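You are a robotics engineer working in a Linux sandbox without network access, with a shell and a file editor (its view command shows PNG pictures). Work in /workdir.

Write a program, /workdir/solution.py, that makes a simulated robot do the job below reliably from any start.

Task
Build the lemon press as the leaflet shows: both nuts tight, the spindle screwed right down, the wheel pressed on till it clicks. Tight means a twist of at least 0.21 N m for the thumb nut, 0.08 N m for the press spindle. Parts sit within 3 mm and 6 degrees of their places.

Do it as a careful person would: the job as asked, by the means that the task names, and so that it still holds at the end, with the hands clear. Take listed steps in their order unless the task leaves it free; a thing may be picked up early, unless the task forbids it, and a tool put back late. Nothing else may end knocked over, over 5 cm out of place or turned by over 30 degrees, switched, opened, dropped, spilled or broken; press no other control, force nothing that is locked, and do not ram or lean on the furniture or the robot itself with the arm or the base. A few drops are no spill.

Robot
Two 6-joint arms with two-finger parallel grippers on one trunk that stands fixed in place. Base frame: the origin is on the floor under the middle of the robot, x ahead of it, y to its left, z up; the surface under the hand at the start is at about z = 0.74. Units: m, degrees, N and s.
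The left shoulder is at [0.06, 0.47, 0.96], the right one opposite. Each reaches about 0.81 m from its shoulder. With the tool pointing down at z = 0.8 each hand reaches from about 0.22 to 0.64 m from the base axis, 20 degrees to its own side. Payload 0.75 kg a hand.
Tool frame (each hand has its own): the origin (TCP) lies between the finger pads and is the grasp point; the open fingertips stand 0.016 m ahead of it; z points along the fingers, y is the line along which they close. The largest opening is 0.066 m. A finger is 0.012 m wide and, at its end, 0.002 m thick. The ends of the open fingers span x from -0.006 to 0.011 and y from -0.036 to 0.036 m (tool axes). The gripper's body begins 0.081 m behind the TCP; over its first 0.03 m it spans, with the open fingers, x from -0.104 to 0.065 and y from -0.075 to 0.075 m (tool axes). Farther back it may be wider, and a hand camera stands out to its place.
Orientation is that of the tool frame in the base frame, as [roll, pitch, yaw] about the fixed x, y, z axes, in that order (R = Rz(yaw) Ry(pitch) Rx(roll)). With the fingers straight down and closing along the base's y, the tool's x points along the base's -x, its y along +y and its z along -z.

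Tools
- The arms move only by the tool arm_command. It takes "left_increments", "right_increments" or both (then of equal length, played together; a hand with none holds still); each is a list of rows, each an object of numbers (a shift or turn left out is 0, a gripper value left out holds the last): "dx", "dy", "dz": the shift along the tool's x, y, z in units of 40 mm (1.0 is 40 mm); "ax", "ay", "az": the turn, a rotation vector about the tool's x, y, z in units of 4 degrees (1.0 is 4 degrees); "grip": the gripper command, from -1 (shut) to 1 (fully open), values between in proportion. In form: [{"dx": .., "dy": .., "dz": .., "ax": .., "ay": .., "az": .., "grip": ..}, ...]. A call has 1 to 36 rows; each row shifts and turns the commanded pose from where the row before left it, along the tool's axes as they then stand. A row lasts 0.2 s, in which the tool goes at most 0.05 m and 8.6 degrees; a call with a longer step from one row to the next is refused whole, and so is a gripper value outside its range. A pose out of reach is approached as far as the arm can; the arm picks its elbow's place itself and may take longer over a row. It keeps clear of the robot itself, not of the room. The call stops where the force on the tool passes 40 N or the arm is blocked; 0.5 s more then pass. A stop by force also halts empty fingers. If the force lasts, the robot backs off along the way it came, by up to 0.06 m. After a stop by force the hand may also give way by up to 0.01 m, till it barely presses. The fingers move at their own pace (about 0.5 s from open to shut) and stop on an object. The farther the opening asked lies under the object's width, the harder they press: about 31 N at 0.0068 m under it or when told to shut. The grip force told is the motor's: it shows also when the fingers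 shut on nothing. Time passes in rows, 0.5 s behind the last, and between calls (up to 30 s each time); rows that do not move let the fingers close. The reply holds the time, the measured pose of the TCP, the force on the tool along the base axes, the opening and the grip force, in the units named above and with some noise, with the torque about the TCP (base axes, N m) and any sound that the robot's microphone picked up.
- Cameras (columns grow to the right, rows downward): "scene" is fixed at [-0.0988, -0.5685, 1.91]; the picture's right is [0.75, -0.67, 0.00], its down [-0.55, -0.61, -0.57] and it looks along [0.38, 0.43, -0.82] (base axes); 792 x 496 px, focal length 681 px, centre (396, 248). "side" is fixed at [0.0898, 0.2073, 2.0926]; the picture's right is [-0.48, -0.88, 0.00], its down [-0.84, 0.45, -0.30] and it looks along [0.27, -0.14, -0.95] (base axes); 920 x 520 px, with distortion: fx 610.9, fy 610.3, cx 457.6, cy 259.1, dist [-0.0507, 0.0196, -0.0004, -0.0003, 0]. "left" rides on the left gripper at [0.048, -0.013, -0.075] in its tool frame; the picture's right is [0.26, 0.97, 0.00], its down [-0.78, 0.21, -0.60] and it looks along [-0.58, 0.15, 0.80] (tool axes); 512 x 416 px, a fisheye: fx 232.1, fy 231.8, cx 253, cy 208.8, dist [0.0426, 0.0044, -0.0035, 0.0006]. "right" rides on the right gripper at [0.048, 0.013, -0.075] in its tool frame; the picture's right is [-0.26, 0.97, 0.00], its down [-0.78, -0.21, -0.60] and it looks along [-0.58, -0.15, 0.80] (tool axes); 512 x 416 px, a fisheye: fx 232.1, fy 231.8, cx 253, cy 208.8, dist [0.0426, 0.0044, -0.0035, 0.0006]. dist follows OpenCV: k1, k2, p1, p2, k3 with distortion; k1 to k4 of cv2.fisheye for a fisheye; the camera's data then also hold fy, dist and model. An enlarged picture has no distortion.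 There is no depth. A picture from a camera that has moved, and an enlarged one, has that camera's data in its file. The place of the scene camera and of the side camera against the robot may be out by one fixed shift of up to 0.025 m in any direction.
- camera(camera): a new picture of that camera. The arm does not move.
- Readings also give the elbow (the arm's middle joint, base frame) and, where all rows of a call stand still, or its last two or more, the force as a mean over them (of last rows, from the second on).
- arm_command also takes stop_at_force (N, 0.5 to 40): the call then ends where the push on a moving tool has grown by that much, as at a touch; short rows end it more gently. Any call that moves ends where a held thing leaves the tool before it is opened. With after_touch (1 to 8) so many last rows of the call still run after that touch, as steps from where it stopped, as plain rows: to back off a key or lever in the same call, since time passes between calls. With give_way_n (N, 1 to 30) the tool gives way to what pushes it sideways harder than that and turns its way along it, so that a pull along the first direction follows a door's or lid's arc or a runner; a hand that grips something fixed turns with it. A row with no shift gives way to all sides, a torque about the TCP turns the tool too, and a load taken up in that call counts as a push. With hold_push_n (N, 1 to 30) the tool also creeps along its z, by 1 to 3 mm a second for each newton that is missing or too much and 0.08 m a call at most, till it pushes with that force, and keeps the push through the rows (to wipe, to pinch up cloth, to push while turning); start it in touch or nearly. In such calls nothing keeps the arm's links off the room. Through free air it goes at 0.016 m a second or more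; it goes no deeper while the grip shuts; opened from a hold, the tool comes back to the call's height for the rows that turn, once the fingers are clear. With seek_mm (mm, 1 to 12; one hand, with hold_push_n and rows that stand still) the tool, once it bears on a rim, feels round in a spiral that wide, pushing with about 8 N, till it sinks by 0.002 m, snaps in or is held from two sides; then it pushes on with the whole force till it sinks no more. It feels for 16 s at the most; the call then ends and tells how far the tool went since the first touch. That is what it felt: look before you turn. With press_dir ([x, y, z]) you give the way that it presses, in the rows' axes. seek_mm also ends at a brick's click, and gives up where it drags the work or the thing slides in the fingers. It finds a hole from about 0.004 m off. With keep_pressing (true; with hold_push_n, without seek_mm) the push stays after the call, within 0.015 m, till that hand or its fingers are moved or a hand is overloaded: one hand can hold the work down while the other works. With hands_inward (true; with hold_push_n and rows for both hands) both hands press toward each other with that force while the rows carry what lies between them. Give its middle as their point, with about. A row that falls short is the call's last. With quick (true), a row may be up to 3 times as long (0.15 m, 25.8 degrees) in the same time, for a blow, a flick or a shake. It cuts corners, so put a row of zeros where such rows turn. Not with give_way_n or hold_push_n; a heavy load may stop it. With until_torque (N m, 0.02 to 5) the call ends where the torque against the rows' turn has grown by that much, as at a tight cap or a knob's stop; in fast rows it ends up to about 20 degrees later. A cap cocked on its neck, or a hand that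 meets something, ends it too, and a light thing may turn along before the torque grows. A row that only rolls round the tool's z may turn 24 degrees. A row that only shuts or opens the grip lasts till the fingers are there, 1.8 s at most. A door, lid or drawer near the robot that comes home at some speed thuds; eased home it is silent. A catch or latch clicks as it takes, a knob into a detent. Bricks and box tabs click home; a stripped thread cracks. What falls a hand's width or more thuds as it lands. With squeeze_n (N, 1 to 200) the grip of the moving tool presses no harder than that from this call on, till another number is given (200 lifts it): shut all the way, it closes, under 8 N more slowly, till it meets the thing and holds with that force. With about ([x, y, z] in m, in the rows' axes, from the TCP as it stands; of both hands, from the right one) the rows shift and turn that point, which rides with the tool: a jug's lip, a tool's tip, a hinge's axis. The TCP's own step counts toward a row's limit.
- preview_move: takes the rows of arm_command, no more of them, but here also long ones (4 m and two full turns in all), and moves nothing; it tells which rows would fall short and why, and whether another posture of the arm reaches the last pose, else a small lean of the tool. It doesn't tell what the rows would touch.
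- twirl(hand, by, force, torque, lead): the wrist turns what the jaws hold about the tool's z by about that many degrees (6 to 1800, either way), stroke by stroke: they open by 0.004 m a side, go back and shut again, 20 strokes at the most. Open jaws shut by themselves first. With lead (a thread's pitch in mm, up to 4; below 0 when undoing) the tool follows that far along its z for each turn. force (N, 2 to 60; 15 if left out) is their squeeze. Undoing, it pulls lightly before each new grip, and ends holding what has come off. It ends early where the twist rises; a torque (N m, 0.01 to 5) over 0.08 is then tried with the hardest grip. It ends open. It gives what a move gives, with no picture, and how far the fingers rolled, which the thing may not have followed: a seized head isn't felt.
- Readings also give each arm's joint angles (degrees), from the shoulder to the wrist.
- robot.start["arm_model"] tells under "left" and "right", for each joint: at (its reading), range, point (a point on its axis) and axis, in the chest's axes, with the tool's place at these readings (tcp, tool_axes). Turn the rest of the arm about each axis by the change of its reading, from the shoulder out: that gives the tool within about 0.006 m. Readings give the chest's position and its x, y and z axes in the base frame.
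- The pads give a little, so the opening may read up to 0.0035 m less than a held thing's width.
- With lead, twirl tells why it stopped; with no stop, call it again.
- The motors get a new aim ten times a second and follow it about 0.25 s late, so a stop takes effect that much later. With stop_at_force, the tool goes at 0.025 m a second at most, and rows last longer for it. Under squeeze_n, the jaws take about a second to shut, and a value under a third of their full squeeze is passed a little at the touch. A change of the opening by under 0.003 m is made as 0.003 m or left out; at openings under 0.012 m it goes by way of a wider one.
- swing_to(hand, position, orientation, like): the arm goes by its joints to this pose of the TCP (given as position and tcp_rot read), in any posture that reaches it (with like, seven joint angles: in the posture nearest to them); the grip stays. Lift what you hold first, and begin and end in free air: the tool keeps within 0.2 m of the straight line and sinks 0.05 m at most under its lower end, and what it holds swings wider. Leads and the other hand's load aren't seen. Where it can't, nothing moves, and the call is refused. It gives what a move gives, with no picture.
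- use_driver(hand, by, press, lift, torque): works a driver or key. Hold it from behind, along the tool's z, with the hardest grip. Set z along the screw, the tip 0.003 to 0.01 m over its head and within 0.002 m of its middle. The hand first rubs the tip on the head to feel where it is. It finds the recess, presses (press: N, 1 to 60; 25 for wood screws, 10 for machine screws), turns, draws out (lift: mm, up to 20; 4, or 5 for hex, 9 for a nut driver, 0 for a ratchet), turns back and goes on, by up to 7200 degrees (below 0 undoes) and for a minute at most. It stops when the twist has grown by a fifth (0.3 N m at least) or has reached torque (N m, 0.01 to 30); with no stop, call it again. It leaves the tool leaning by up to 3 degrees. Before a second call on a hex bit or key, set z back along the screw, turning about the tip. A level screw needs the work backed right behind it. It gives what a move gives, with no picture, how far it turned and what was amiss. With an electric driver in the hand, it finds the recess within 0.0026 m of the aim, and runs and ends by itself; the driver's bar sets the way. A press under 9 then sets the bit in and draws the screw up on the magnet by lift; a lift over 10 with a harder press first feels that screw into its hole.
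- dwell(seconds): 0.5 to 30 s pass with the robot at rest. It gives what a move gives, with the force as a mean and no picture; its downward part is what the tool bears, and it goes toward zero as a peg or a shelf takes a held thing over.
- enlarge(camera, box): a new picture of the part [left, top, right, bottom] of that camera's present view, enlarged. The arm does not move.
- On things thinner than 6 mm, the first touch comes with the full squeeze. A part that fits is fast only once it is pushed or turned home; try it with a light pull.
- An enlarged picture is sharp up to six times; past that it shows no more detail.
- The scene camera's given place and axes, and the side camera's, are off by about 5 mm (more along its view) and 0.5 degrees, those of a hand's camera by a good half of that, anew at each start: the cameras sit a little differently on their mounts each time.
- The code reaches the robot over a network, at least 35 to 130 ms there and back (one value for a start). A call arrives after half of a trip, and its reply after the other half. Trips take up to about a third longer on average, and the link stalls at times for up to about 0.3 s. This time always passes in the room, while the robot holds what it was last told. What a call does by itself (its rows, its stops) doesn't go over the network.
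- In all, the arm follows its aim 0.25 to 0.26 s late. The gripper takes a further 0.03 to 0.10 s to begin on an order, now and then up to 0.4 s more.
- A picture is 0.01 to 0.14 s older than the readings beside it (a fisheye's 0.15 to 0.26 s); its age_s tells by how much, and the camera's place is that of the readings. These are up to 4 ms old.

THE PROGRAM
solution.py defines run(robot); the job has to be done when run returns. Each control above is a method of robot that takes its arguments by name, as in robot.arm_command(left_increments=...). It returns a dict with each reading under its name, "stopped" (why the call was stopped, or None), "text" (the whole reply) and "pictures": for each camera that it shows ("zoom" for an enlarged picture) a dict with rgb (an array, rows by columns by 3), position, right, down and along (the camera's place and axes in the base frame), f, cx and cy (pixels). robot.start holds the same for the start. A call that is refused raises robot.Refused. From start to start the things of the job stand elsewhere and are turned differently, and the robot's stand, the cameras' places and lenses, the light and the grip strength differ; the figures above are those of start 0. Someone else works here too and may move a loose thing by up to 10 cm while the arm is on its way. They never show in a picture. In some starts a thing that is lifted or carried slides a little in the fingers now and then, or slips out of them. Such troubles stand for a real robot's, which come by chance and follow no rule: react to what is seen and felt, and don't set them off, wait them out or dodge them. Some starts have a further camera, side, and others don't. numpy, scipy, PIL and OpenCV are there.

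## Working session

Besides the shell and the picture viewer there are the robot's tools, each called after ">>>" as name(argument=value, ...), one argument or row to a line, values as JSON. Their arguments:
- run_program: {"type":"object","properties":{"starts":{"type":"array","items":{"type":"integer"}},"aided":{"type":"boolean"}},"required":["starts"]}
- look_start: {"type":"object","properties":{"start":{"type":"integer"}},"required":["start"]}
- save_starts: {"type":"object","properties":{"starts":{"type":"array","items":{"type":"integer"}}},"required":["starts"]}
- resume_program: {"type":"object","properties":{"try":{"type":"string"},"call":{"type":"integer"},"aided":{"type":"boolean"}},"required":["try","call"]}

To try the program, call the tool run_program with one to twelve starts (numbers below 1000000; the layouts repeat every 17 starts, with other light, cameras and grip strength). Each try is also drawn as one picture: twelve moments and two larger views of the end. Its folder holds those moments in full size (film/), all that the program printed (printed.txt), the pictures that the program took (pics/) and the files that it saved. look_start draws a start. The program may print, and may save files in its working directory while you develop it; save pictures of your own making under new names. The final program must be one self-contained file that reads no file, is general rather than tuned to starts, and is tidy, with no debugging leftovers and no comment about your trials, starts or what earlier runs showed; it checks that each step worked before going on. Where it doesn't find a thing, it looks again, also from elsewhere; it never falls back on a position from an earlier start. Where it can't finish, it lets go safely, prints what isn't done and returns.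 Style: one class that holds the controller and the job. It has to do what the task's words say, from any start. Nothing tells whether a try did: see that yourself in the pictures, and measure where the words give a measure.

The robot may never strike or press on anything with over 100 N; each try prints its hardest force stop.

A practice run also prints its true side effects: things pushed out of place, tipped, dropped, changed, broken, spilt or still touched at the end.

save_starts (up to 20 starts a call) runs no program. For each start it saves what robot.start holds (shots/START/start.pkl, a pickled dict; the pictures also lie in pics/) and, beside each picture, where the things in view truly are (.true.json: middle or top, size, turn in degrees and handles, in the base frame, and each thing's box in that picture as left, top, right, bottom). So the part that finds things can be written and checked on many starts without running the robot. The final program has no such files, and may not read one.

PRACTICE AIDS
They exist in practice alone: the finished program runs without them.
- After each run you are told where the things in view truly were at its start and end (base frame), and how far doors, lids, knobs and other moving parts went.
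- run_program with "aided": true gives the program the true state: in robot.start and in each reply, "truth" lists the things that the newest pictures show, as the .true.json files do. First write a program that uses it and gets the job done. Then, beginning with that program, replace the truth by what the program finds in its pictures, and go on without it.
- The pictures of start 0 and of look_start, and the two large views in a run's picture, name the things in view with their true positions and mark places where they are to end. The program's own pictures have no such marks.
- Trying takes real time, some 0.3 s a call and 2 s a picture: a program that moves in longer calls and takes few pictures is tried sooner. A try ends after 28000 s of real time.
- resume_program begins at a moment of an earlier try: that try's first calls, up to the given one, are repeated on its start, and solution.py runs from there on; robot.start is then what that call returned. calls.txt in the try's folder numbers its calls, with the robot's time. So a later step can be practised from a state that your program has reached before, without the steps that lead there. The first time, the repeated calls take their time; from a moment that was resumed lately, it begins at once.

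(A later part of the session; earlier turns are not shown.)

View /workdir/v/a.png

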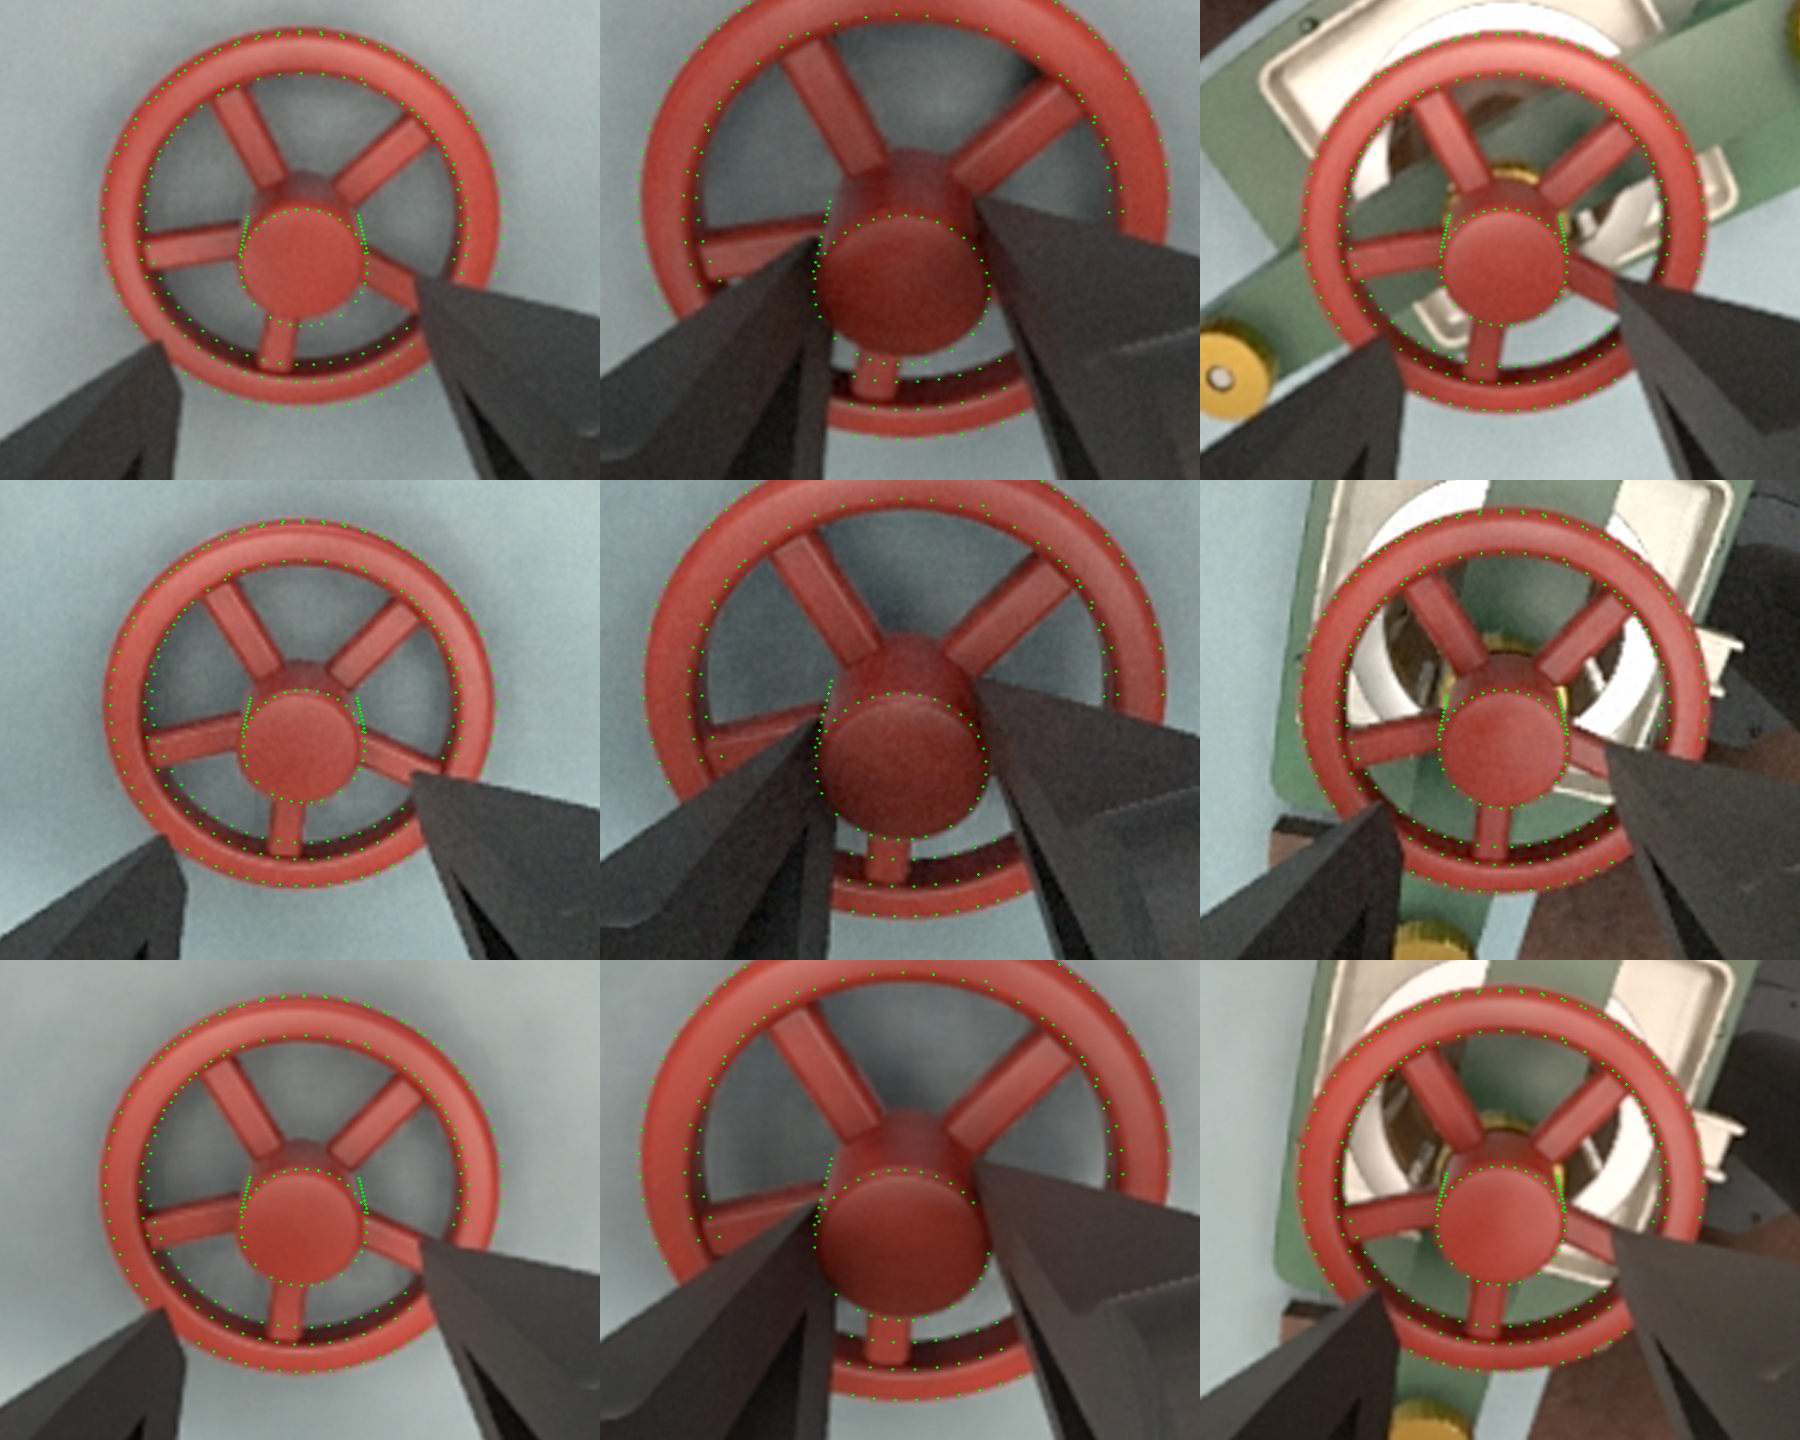

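```bash
cd /workdir && ls && wc -l src/*.py
```

```text
aims.py
an.py
build.py
cfg.py
core.py
core_bg.py
dev0.py
dev1.py
dims.py
e1.py
e2.py
e3.py
e4.py
ed.py
exp1.py
exp2.py
exp3.py
exp4.py
exp5.py
exp6.py
exp7.py
exp8.py
explib.py
final.py
kin.py
lay
log.txt
m2.sh
mock.py
mont.py
off.py
off_bg.py
pics
plot.py
runs
scene.py
shots
show.py
solution.py
src
start0
t1.py
t10.py
t11.py
t12.py
t13.py
t14.py
t15.py
t16.py
t17.py
t18.py
t19.py
t2.py
t20.py
t21.py
t22.py
t23.py
t24.py
t25.py
t26.py
t27.py
t27bg.py
t28.py
t29.py
t3.py
t30.py
t31.py
t32.py
t33.py
t34.py
t35.py
t36.py
t37.py
t38.py
t39.py
t4.py
t40.py
t41.py
t42.py
t43.py
t44.py
t45.py
t5.py
t6.py
t7.py
t8.py
t9.py
top.py
txt.py
v
   148 src/10_geometry.py
   302 src/20_shapes.py
    47 src/25_grasps.py
   161 src/30_belief.py
   192 src/40_vision.py
   197 src/45_find.py
   146 src/50_motion.py
   199 src/55_plan.py
   301 src/60_handling.py
    97 src/65_screw.py
   284 src/70_job.py
  2074 total
```

```bash
cd /workdir && cat src/10_geometry.py src/20_shapes.py src/25_grasps.py
```

```text
"""Builds the lemon press with two arms.

Lengths are in millimetres and angles in degrees. A pose is a 4 x 4 matrix; a twist is a shift followed by a
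rotation vector. The poses of all things and the arms' calibration form one Kalman filter, which is fed by
fitting the edges of each thing's shape to the cameras' pictures.
"""
import itertools
from types import SimpleNamespace as Record

import cv2
import numpy as np
from scipy.ndimage import binary_erosion
from scipy.spatial import ConvexHull, cKDTree
from scipy.spatial.transform import Rotation

TABLE = 740.0
RADIAN = np.pi / 180
UP = np.array([0.0, 0.0, 1.0])


# ---------------------------------------------------------------------------------------------------- geometry

def shift(x=0.0, y=0.0, z=0.0):
    pose = np.eye(4)
    pose[:3, 3] = x, y, z
    return pose


def turn(axis, angle):
    i, j = {"x": (1, 2), "y": (2, 0), "z": (0, 1)}[axis]
    pose = np.eye(4)
    pose[i, i] = pose[j, j] = np.cos(angle * RADIAN)
    pose[j, i] = np.sin(angle * RADIAN)
    pose[i, j] = -pose[j, i]
    return pose


def on_table(x, y, yaw=0.0):
    return shift(x, y, TABLE) @ turn("z", yaw)


def yaw_of(pose):
    return np.arctan2(pose[1, 0], pose[0, 0]) / RADIAN


def angle_between(a, b):
    return np.arctan2(length(np.cross(a, b)), np.dot(a, b)) / RADIAN


def length(vectors):
    return np.linalg.norm(vectors, axis=-1)


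def unit(vectors):
    return vectors / (length(vectors)[..., None] + 1e-12)


def spread_out(points, count):
    """The indices of that many points which lie far from each other."""
    picks, distance = [0], length(points - points[0])
    while len(picks) < min(count, len(points)):
        picks.append(int(distance.argmax()))
        distance = np.minimum(distance, length(points - points[picks[-1]]))
    return picks


def place_points(pose, points):
    return points @ pose[:3, :3].T + pose[:3, 3]


def invert(pose):
    inverse = np.eye(4)
    inverse[:3, :3] = pose[:3, :3].T
    inverse[:3, 3] = -pose[:3, 3] @ pose[:3, :3]
    return inverse


def pose_of(twist):
    pose = shift(*twist[:3])
    pose[:3, :3] = cv2.Rodrigues(np.asarray(twist[3:], float) * RADIAN)[0]
    return pose


def twist_between(start, end):
    step = invert(start) @ end
    return np.r_[step[:3, 3], Rotation.from_matrix(step[:3, :3]).as_rotvec() / RADIAN]


def adjoint(pose):
    """The matrix that carries a twist from the pose's own axes to the axes in which the pose is given."""
    matrix = np.zeros((6, 6))
    matrix[:3, :3] = matrix[3:, 3:] = pose[:3, :3]
    matrix[:3, 3:] = np.cross(pose[:3, 3], pose[:3, :3].T).T * RADIAN
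    return matrix


# -------------------------------------------------------------------------------------------------- kinematics

SHOULDER = {"left": np.array([60.0, 470.0, 960.0]), "right": np.array([60.0, -470.0, 960.0])}
JOINT_SIGNS = {"left": np.array([-1, 1, 1, -1, 1, -1]), "right": np.ones(6)}
JOINT_AXES = "zyyxyx"
LOWEST_JOINTS, HIGHEST_JOINTS = np.array([-165, -95, 18, -145, 9, -173]), np.array([165, 70, 168, 145, 125, 173])
ELBOW_OFFSET, UPPER_ARM, FOREARM, WRIST_TO_TOOL = 59.55, 300.0, 300.0, 200.3
LINKS = [np.eye(4), np.eye(4), shift(ELBOW_OFFSET, 0, UPPER_ARM) @ turn("y", -90), shift(FOREARM), np.eye(4), np.eye(4)]
FLANGE = shift(WRIST_TO_TOOL) @ turn("y", 90)


def link_poses(side, joints):
    """The poses of the six links, from the waist outward, and last that of the tool."""
    poses = [shift(*SHOULDER[side])]
    for link, axis, angle in zip(LINKS, JOINT_AXES, joints * JOINT_SIGNS[side]):
        poses.append(poses[-1] @ link @ turn(axis, angle))
    return poses[1:] + [poses[-1] @ FLANGE]


def tool_pose(side, joints):
    return link_poses(side, joints)[-1]


def joint_twists(side, joints):
    """The twist in the base frame for one degree of each joint, as columns."""
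    poses = link_poses(side, joints)
    axes = np.array([pose[:3, "xyz".index(axis)] for pose, axis in zip(poses, JOINT_AXES)]) * JOINT_SIGNS[side][:, None]
    return np.vstack([np.cross([pose[:3, 3] for pose in poses[:6]], axes).T * RADIAN, axes.T])


def solve_joints(side, pose):
    """The joint angles with the elbow up for a pose of the tool, or None if it is out of reach."""
    wrist = pose[:3, 3] - WRIST_TO_TOOL * pose[:3, 2] - SHOULDER[side]
    upper, crook = np.hypot(ELBOW_OFFSET, UPPER_ARM), np.arctan2(ELBOW_OFFSET, UPPER_ARM)
    cosine = (wrist @ wrist - upper ** 2 - FOREARM ** 2) / (2 * upper * FOREARM)
    if abs(cosine) > 1:
        return None
    bend = np.arccos(cosine)
    rise = np.arctan2(wrist[2], np.hypot(*wrist[:2])) + np.arctan2(FOREARM * np.sin(bend), upper + FOREARM * cosine)
    waist, shoulder, elbow = np.array([np.arctan2(wrist[1], wrist[0]), np.pi / 2 - crook - rise, bend + crook]) / RADIAN
    hand = (turn("z", waist) @ turn("y", shoulder + elbow - 90)).T @ pose @ turn("y", -90)
    wrist_angles = np.arctan2([hand[1, 0], np.hypot(hand[1, 0], hand[2, 0]), hand[0, 1]],
                              [-hand[2, 0], hand[0, 0], hand[0, 2]])
    return np.r_[waist, shoulder, elbow, wrist_angles / RADIAN] * JOINT_SIGNS[side]


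def leaning(side, point, tilt=0.0, twist=0.0):
    """A tool pose whose fingers point down and, by the tilt, away from the shoulder."""
    outward = np.asarray(point) - SHOULDER[side]
    return shift(*point) @ turn("z", np.arctan2(outward[1], outward[0]) / RADIAN) @ turn("y", 180 - tilt) @ turn("z", twist)


# ------------------------------------------------------------------------------------------------------ shapes
# A shape has sharp edges (points with tangents), upright cylinders whose outline depends on the view, convex
# solids that hide what lies behind them, and a skin of coloured surface points.

PLATE_TOP, ROD_OFFSET, ROD_TOP = 11.8, 93.0, 137.0
PAN_FLOOR, BOSS_TOP, POCKET_RADIUS = 3.0, 15.0, 40.1
STAVE_LENGTH, TUBE_LENGTH, BEAM_HEIGHT, NUT_HEIGHT, HOOP_HEIGHT, RAM_HEIGHT = 64.0, 92.0, 20.0, 12.0, 15.0, 68.0
THREAD_LENGTH, COLLAR_HEIGHT, STUB_TOP, WHEEL_HEIGHT = 46.0, 14.0, 26.0, 25.0
TIP_X, TIP_Z, FINGER_SLOPE, WIDEST = 3.5, 15.1, 0.104, 66.0
MOST_FACES = 18


def new_shape():
    return Record(points=[], tangents=[], cylinders=[], solids=[])


def circle(radius, centre=(0, 0), corners=72):
    angles = (np.arange(corners) + 0.5) * 2 * np.pi / corners
    return np.c_[np.cos(angles), np.sin(angles)] * radius + centre


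def rectangle(half_x, half_y, centre=(0, 0), rounding=0.0, corners=24):
    arcs = circle(1.0, corners=corners if rounding else 4)
    return np.sign(arcs) * [half_x - rounding, half_y - rounding] + arcs * rounding + centre


def turned(outline, angle):
    return np.asarray(outline, float) @ turn("z", angle)[:2, :2].T


def at_height(outline, z):
    return np.c_[outline, np.full(len(outline), z)]


def add_edge(shape, corners, spacing):
    """Samples a chain of straight lines evenly."""
    corners = np.asarray(corners, float)
    steps = np.diff(corners, axis=0)
    along = np.r_[0, np.cumsum(length(steps))]
    count = max(1, round(along[-1] / spacing))
    marks = (np.arange(count) + 0.5) * along[-1] / count
    piece = np.searchsorted(along, marks) - 1
    shape.tangents.append(unit(steps[piece]))
    shape.points.append(corners[piece] + unit(steps[piece]) * (marks - along[piece])[:, None])


def add_rim(shape, outline, z, spacing):
    add_edge(shape, at_height(np.vstack([outline, outline[:1]]), z), spacing)


def add_uprights(shape, outline, bottom, top, spacing):
    for x, y in outline:
        add_edge(shape, [(x, y, bottom), (x, y, top)], spacing)


def add_prism(shape, outline, bottom, top, colour):
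    shape.solids.append((np.vstack([at_height(outline, bottom), at_height(outline, top)]), colour))


def add_cylinder(shape, radius, bottom, top, colour, centre=(0, 0), spacing=None):
    add_prism(shape, circle(radius, centre, 16), bottom, top, colour)
    if spacing:
        for z in np.arange(bottom + spacing / 2, top, spacing):
            shape.cylinders.append((*centre, z, radius))


def add_ring(shape, inner, outer, bottom, top, colour, pieces=16):
    inside, outside = circle(inner / np.cos(np.pi / pieces), corners=pieces), circle(outer, corners=pieces)
    for k in range(pieces):
        add_prism(shape, [inside[k - 1], outside[k - 1], outside[k], inside[k]], bottom, top, colour)


def depth_in(planes, points):
    """How far each point lies inside each solid (points by solids); negative outside."""
    heights = points @ planes[..., :3].reshape(-1, 3).T + planes[..., 3].ravel()
    return -heights.reshape(len(points), *planes.shape[:2]).max(axis=2)


def finish(shape, spacing=4.0):
    """Turns the lists into arrays, the solids into their faces' planes, and samples the skin."""
    shape.points, shape.tangents = (np.vstack(rows + [np.zeros((0, 3))]) for rows in (shape.points, shape.tangents))
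    shape.cylinders = np.reshape(shape.cylinders, (-1, 4))
    planes, skin, colours = [], [], []
    for corners, colour in shape.solids:
        hull = ConvexHull(corners)
        faces = np.unique(hull.equations.round(4) + 0.0, axis=0)
        planes.append(np.resize(faces, (MOST_FACES, 4)))
        for face in faces:
            flat = corners[np.abs(corners @ face[:3] + face[3]) < 0.05]
            middle = flat.mean(axis=0)
            axes = np.linalg.svd(flat - middle)[2][:2]
            reach = np.abs((flat - middle) @ axes.T).max(axis=0)
            ticks = [((np.arange(n) + 0.5) / n * 2 - 1) * r for r, n in zip(reach, np.ceil(2 * reach / spacing))]
            grid = middle + np.array(list(itertools.product(*ticks))) @ axes
            grid = grid[depth_in(faces[None], grid)[:, 0] > -0.1]
            skin.append(np.c_[grid, np.tile(face[:3], (len(grid), 1))])
            colours += [colour] * len(grid)
    shape.planes, skin = np.array(planes), np.vstack(skin)
    outer = depth_in(shape.planes, skin[:, :3] + 0.3 * skin[:, 3:]).max(axis=1) < 0
    shape.skin, shape.normals, shape.colours = skin[outer, :3], skin[outer, 3:], np.array(colours)[outer]
    shape.corners = np.vstack([corners for corners, _ in shape.solids])
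    shape.middle = (shape.corners.min(axis=0) + shape.corners.max(axis=0)) / 2
    shape.half = shape.corners.max(axis=0) - shape.middle
    shape.radius = length(shape.corners - shape.middle).max()
    return shape


def base_shape():
    shape = new_shape()
    add_rim(shape, rectangle(114.5, 82.5, rounding=11.6), 11.5, 8)
    add_rim(shape, rectangle(115, 83, rounding=12), 1.0, 12)
    add_prism(shape, rectangle(115, 83, rounding=12, corners=12), 0, 11.5, "green")
    for peg in np.vstack([rectangle(45, 74.5), rectangle(74.5, 45)]):
        add_cylinder(shape, 3.8, 11.5, 16.5, "green", peg, 2.5)
        add_rim(shape, circle(3.8, peg), 12, 4)
    for x in (-ROD_OFFSET, ROD_OFFSET):
        add_cylinder(shape, 3.95, 11.5, ROD_TOP - 1, "steel", (x, 0), 5)
        add_rim(shape, circle(3, (x, 0)), ROD_TOP, 2)
    return finish(shape)


def pan_shape():
    shape = new_shape()
    add_rim(shape, rectangle(69.7, 69.7, rounding=9.7), 19.5, 7)
    add_rim(shape, rectangle(70, 70, rounding=10), 0.7, 10)
    add_rim(shape, rectangle(67.7, 67.7, rounding=7.7), 19.5, 10)
    add_prism(shape, rectangle(70, 70, rounding=10, corners=12), 0, PAN_FLOOR, "cream")
    add_cylinder(shape, 35, 0, BOSS_TOP, "cream")
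    for angle in range(0, 360, 90):
        add_prism(shape, turned(rectangle(1.2, 63, (68.8, 0)), angle), 0, 19.7, "cream")
    add_prism(shape, rectangle(11.9, 13, (0, -83)), 0, PAN_FLOOR, "cream")
    for side in (-1, 1):
        add_prism(shape, rectangle(1.25, 13, (side * 10.65, -83)), 0, 15, "cream")
        add_edge(shape, [(side * 11.9, -72, 15), (side * 11.9, -96, 15)], 4)
    add_edge(shape, [(-11.9, -72, 0.3), (-11.9, -96, 0.3), (11.9, -96, 0.3), (11.9, -72, 0.3)], 4)
    for angle in range(90, 450, 36):
        wall = turned(rectangle(1.2, 7.8, (46.4, 0)), angle)
        wedge = np.vstack([turned([(35.3, 9.6), (44.7, 9.6)], angle), turned([(44.7, -9.6), (35.3, -9.6)], angle + 36)])
        for outline in (wall, wedge):
            add_prism(shape, outline, 0, BOSS_TOP, "cream")
            add_rim(shape, outline, BOSS_TOP, 4)
        add_edge(shape, at_height(turned([(35, -7.5), (35, 7.5)], angle), BOSS_TOP), 4)
    return finish(shape)


def rack_shape():
    shape = new_shape()
    outline = rectangle(90, 45)
    add_rim(shape, outline, 19, 6)
    add_rim(shape, outline, 0, 8)
    add_uprights(shape, outline, 1, 18, 6)
    add_prism(shape, outline, 0, 19, "brown")
    for slot in RACK_SLOTS:
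        add_rim(shape, rectangle(10.25, 5.9, slot[:2, 3]), 19, 8)
    return finish(shape)


def stave_shape():
    shape = new_shape()
    add_uprights(shape, rectangle(8.8, 4.3), 3, STAVE_LENGTH - 3, 4)
    for z, end in ((2.3, 0.0), (STAVE_LENGTH - 2.3, STAVE_LENGTH)):
        add_rim(shape, rectangle(8.9, 4.4), z, 2)
        add_rim(shape, rectangle(7.5, 3.0), end, 2)
    shape.solids.append((np.vstack([at_height(rectangle(8.8, 4.3), z) for z in (2.3, STAVE_LENGTH - 2.3)]
                                   + [at_height(rectangle(7.5, 3.0), z) for z in (0, STAVE_LENGTH)]), "wood"))
    return finish(shape, 3)


def hoop_shape():
    shape = new_shape()
    for radius, z in ((49.2, HOOP_HEIGHT), (37.3, HOOP_HEIGHT), (37.3, 12), (49.3, 0), (46.7, 0)):
        add_rim(shape, circle(radius), z, 5)
    add_ring(shape, 37.3, 49.3, 12, HOOP_HEIGHT, "steel", 24)
    add_ring(shape, 46.7, 49.3, 0, 12, "steel", 24)
    return finish(shape)


def ram_shape():
    shape = new_shape()
    add_rim(shape, circle(33.8), 13, 4)
    add_rim(shape, circle(34), 0.5, 4)
    add_rim(shape, circle(13.8), RAM_HEIGHT, 3)
    add_cylinder(shape, 34, 0, 13, "wood", spacing=4)
    add_cylinder(shape, 14, 13, RAM_HEIGHT - 3, "wood", spacing=4)
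    add_cylinder(shape, 14, RAM_HEIGHT - 3, RAM_HEIGHT, "steel")
    return finish(shape)


def stand_shape():
    shape = new_shape()
    for outline, top in ((rectangle(52.5, 30, (5, 0)), 6), (rectangle(22.5, 30, (80, 0)), 24)):
        add_rim(shape, outline, top, 5)
        add_prism(shape, outline, 0, top, "brown")
    add_rim(shape, rectangle(75, 30, (27.5, 0)), 0, 6)
    add_rim(shape, circle(7.5, (80, 0)), 24, 3)
    return finish(shape)


def tube_shape():
    shape = new_shape()
    add_cylinder(shape, 9, 0, TUBE_LENGTH, "steel", spacing=4)
    for radius, z in itertools.product((9, 4.4), (0, TUBE_LENGTH)):
        add_rim(shape, circle(radius), z, 2)
    return finish(shape)


def beam_shape():
    shape = new_shape()
    outline = rectangle(108, 15)
    add_prism(shape, outline, 0, BEAM_HEIGHT, "green")
    add_uprights(shape, outline, 1, BEAM_HEIGHT - 1, 4)
    for z in (0, BEAM_HEIGHT):
        add_rim(shape, outline, z, 4)
        for x, radius in ((-ROD_OFFSET, 4.6), (0, 6.6), (ROD_OFFSET, 4.6)):
            add_rim(shape, circle(radius, (x, 0)), z, 2)
    return finish(shape)


def nut_shape():
    shape = new_shape()
    add_cylinder(shape, 14.9, 1, NUT_HEIGHT - 1, "brass", spacing=2.5)
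    add_cylinder(shape, 14, 0, NUT_HEIGHT, "gleaming brass")
    for z, rim in ((0, 1), (NUT_HEIGHT, NUT_HEIGHT - 1)):
        add_rim(shape, circle(4.3), z, 1.5)
        add_rim(shape, circle(14.7), rim, 2.5)
    return finish(shape)


def spindle_shape():
    """Its origin lies under the collar, its z points to the stub."""
    shape = new_shape()
    add_cylinder(shape, 14, 0, COLLAR_HEIGHT, "brass", spacing=2)
    add_cylinder(shape, 5, COLLAR_HEIGHT, STUB_TOP, "steel", spacing=2)
    add_cylinder(shape, 5.7, 3 - THREAD_LENGTH, 0, "steel", spacing=2)
    add_cylinder(shape, 3.5, -THREAD_LENGTH, 0, "steel")
    for radius, z in ((13.8, 0.3), (13.8, COLLAR_HEIGHT - 0.3), (4.8, STUB_TOP - 0.2), (3.5, -THREAD_LENGTH)):
        add_rim(shape, circle(radius), z, 2)
    return finish(shape, 3)


def wheel_shape():
    shape = new_shape()
    add_cylinder(shape, 12, 0, WHEEL_HEIGHT, "red", spacing=2.5)
    add_rim(shape, circle(11.6), WHEEL_HEIGHT - 0.4, 2)
    add_ring(shape, 33.6, 41.4, 0.8, 9.2, "red")
    for radius, z in itertools.product((33.8, 41.2), (1, 9)):
        add_rim(shape, circle(radius), z, 4)
    return finish(shape)


def finger_shape(side):
    """A finger on the tool's positive or negative y, with the jaws shut."""
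    def inner(x, z):
        return x, side * FINGER_SLOPE * (TIP_Z - z), z

    def outer(x, z):
        return x, side * min(1.6 + 0.455 * (TIP_Z - z), 27), z

    shape = new_shape()
    blade = [(-1.45, TIP_Z), (8.5, TIP_Z), (18.6, -36), (-19.9, -36)]
    knuckle = [(18.6, -36), (28, -45), (29, -53), (22, -62), (-22, -62), (-27, -55), (-19.9, -36)]
    for outline in (blade, knuckle, rectangle(20, 7, (0, -68))):
        shape.solids.append((np.array([face(x, z) for x, z in outline for face in (inner, outer)]), "dark"))
    add_edge(shape, [outer(16.4, -25), outer(8.5, TIP_Z)], 1.5)
    add_edge(shape, [inner(*blade[3]), inner(*blade[0]), inner(*blade[1])], 1.5)
    return finish(shape)


def palm_shape(side):
    """The rail, the motor, the hand camera and the bracket behind the fingers."""
    shape = new_shape()
    for outline, front, back in ((rectangle(20, 75), -74, -101), (rectangle(32, 27, (-9, 0)), -89, -215),
                                 (rectangle(23, 13, (43, 13 * side)), -68, -93),
                                 (rectangle(40, 23, (-78, 0)), -95, -143)):
        add_prism(shape, outline, back, front, "dark")
    return finish(shape, 8)


RACK_SLOTS = [shift(34 * k, y, 5) for y in (-26, 26) for k in range(-2, 3)]
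STAND_SLOTS = [shift(x, 0, 6) for x in (-27.5, 27.5)]

ROUND = ("hoop", "ram", "tube", "nut", "spindle", "wheel")

# The ways in which each thing can rest on the table, each with the turn after which it looks the same.
UPRIGHT = np.eye(4)
RESTINGS = {"base": [(turn("z", -180), 180)], "pan": [(UPRIGHT, 360)], "rack": [(UPRIGHT, 180)], "stand": [(UPRIGHT, 360)],
            "hoop": [(UPRIGHT, 0)], "nut": [(UPRIGHT, 0)], "wheel": [(UPRIGHT, 0)], "beam": [(UPRIGHT, 180)],
            "ram": [(UPRIGHT, 0), (shift(z=36.4) @ turn("y", 110), 360)],
            "spindle": [(shift(z=13.8) @ turn("y", 80.5), 360)],
            "stave": [(UPRIGHT, 180), (shift(0, 32, 4.4) @ turn("x", 90), 180), (shift(-32, 0, 8.9) @ turn("y", 90), 180)],
            "tube": [(UPRIGHT, 0), (shift(-46, 0, 9) @ turn("y", 90), 180)]}

# The looks of each material: mean and spread of log(red / green), log(blue / green) and log(green), less the table's.
COLOURS = {"table": [((0, 0, -0.05), (0.04, 0.04, 0.3))],
           "green": [((-0.17, -0.29, -0.45), (0.13, 0.08, 0.35))],
           "brown": [((0.42, -0.2, -0.85), (0.12, 0.09, 0.35))],
           "wood": [((0.46, -0.42, -0.55), (0.14, 0.11, 0.5))],
           "cream": [((0.2, -0.14, 0.25), (0.07, 0.08, 0.25))],
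           "steel": [((0.13, -0.08, -0.35), (0.09, 0.075, 0.55)), ((0.06, -0.04, -0.85), (0.07, 0.06, 0.25))],
           "brass": [((0.33, -0.8, -0.4), (0.13, 0.27, 0.7)), ((0.22, -0.4, -0.7), (0.09, 0.15, 0.4))],
           "gleaming brass": [((0.33, -0.8, -0.4), (0.13, 0.27, 0.7)), ((0.19, -0.3, 0.45), (0.07, 0.22, 0.2))],
           "red": [((1.0, -0.17, -0.85), (0.28, 0.18, 0.45))]}

# ------------------------------------------------------------------------------------------------------ grasps

ALL_ROUND, LEANS, STEEP = range(0, 360, 15), range(-45, 46, 15), (-15, 0, 15)


def pinches(point, azimuths, tilts, width, bite, gap=7.0, use="carry", cost=0.0, frame=UPRIGHT):
    """Grasps of a point in a thing's axes. The jaws close across the azimuth, the fingers lean about that line
    by the tilt, and their tips reach past the point by the bite. A thing to be twirled lies on the tool's axis."""
    back = shift(0 if use == "twirl" else -3, 0, bite - TIP_Z)
    return [Record(pose=frame @ shift(*point) @ turn("z", azimuth) @ turn("y", 180 - tilt) @ back,
                   width=width, opening=width + 2 * gap, use=use, cost=cost) for azimuth in azimuths for tilt in tilts]


def wall_pinches(point, azimuths, tilts, width, bite, cost=0.0):
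    """Grasps of a wall that runs round a thing's z, at a point turned by each azimuth."""
    return [grasp for azimuth in azimuths for grasp in
            pinches(place_points(turn("z", azimuth), np.array(point)), (azimuth, azimuth + 180), tilts, width, bite, cost=cost)]


GRASPS = {
    "base": [grasp for x in (-ROD_OFFSET, ROD_OFFSET) for grasp in pinches((x, 0, 58), ALL_ROUND, LEANS, 8, 11, 9)],
    "pan": (wall_pinches((0, 68.8, 12), (-90, 0, 90), LEANS, 2.5, 5)
            + [grasp for x in (-35, 35) for grasp in wall_pinches((x, 68.8, 12), (0, 90, 180, 270), LEANS, 2.5, 5, 1.0)]),
    "stave": [grasp for z in (8, STAVE_LENGTH - 8) for grasp in
              pinches((0, 0, z), (0, 180), ALL_ROUND, 9, 7) + pinches((0, 0, z), (90, 270), ALL_ROUND, 18, 2.5, use="shift")],
    "hoop": wall_pinches((0, 43.3, HOOP_HEIGHT - 1.5), ALL_ROUND, STEEP, 12, 5.5),
    "ram": (pinches((0, 0, RAM_HEIGHT - 12), ALL_ROUND, STEEP, 28, 7, 6)
            + pinches((0, 0, RAM_HEIGHT - 12), ALL_ROUND, range(30, 331, 15), 28, 7, 6, use="shift")),
    "tube": [grasp for z in (12, TUBE_LENGTH - 12) for grasp in pinches((0, 0, z), ALL_ROUND, ALL_ROUND, 18, 7)],
    "beam": pinches((0, 0, 12), (0, 180), LEANS, 30, 6),
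    "nut": pinches((0, 0, 6), ALL_ROUND, [0], 30, 2.3, use="twirl") + pinches((0, 0, 7.5), ALL_ROUND, LEANS, 30, 2, use="shift"),
    "spindle": (pinches((0, 0, 7), ALL_ROUND, [0], 28, 4.5, use="twirl")
                + pinches((0, 0, -22), ALL_ROUND, (-80, -90, -105), 12, 5.5, 6, use="offer")
                + pinches((0, 0, 7), ALL_ROUND, ALL_ROUND, 28, 4, 5, use="shift")
                + pinches((0, 0, 7), np.arange(0, 360, 7.5), np.arange(-135, -44, 7.5), 28, 1.5, 5, use="shift", cost=0.5)
                + pinches((0, 7, 0), (0, 180), ALL_ROUND, 14, -7.2, 5, use="shift", cost=0.5, frame=turn("x", 90))),
    "wheel": pinches((0, 0, 19), ALL_ROUND, STEEP, 24, 5.5) + pinches((0, 0, 19), ALL_ROUND, (-45, -30, 30, 45), 24, 5.5, use="shift"),
}

# The poses, in a thing's own axes, in which it looks and serves the same.
SPINS = [turn("z", angle) for angle in ALL_ROUND]
HALF_TURNS = [turn("z", 0), turn("z", 180)]
ALIKE = {"pan": [UPRIGHT], "hoop": SPINS, "ram": SPINS, "beam": HALF_TURNS, "nut": SPINS, "spindle": SPINS, "wheel": SPINS,
         "stave": HALF_TURNS + [pose @ shift(z=STAVE_LENGTH) @ turn("y", 180) for pose in HALF_TURNS],
         "tube": SPINS + [pose @ shift(z=TUBE_LENGTH) @ turn("y", 180) for pose in SPINS]}
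```

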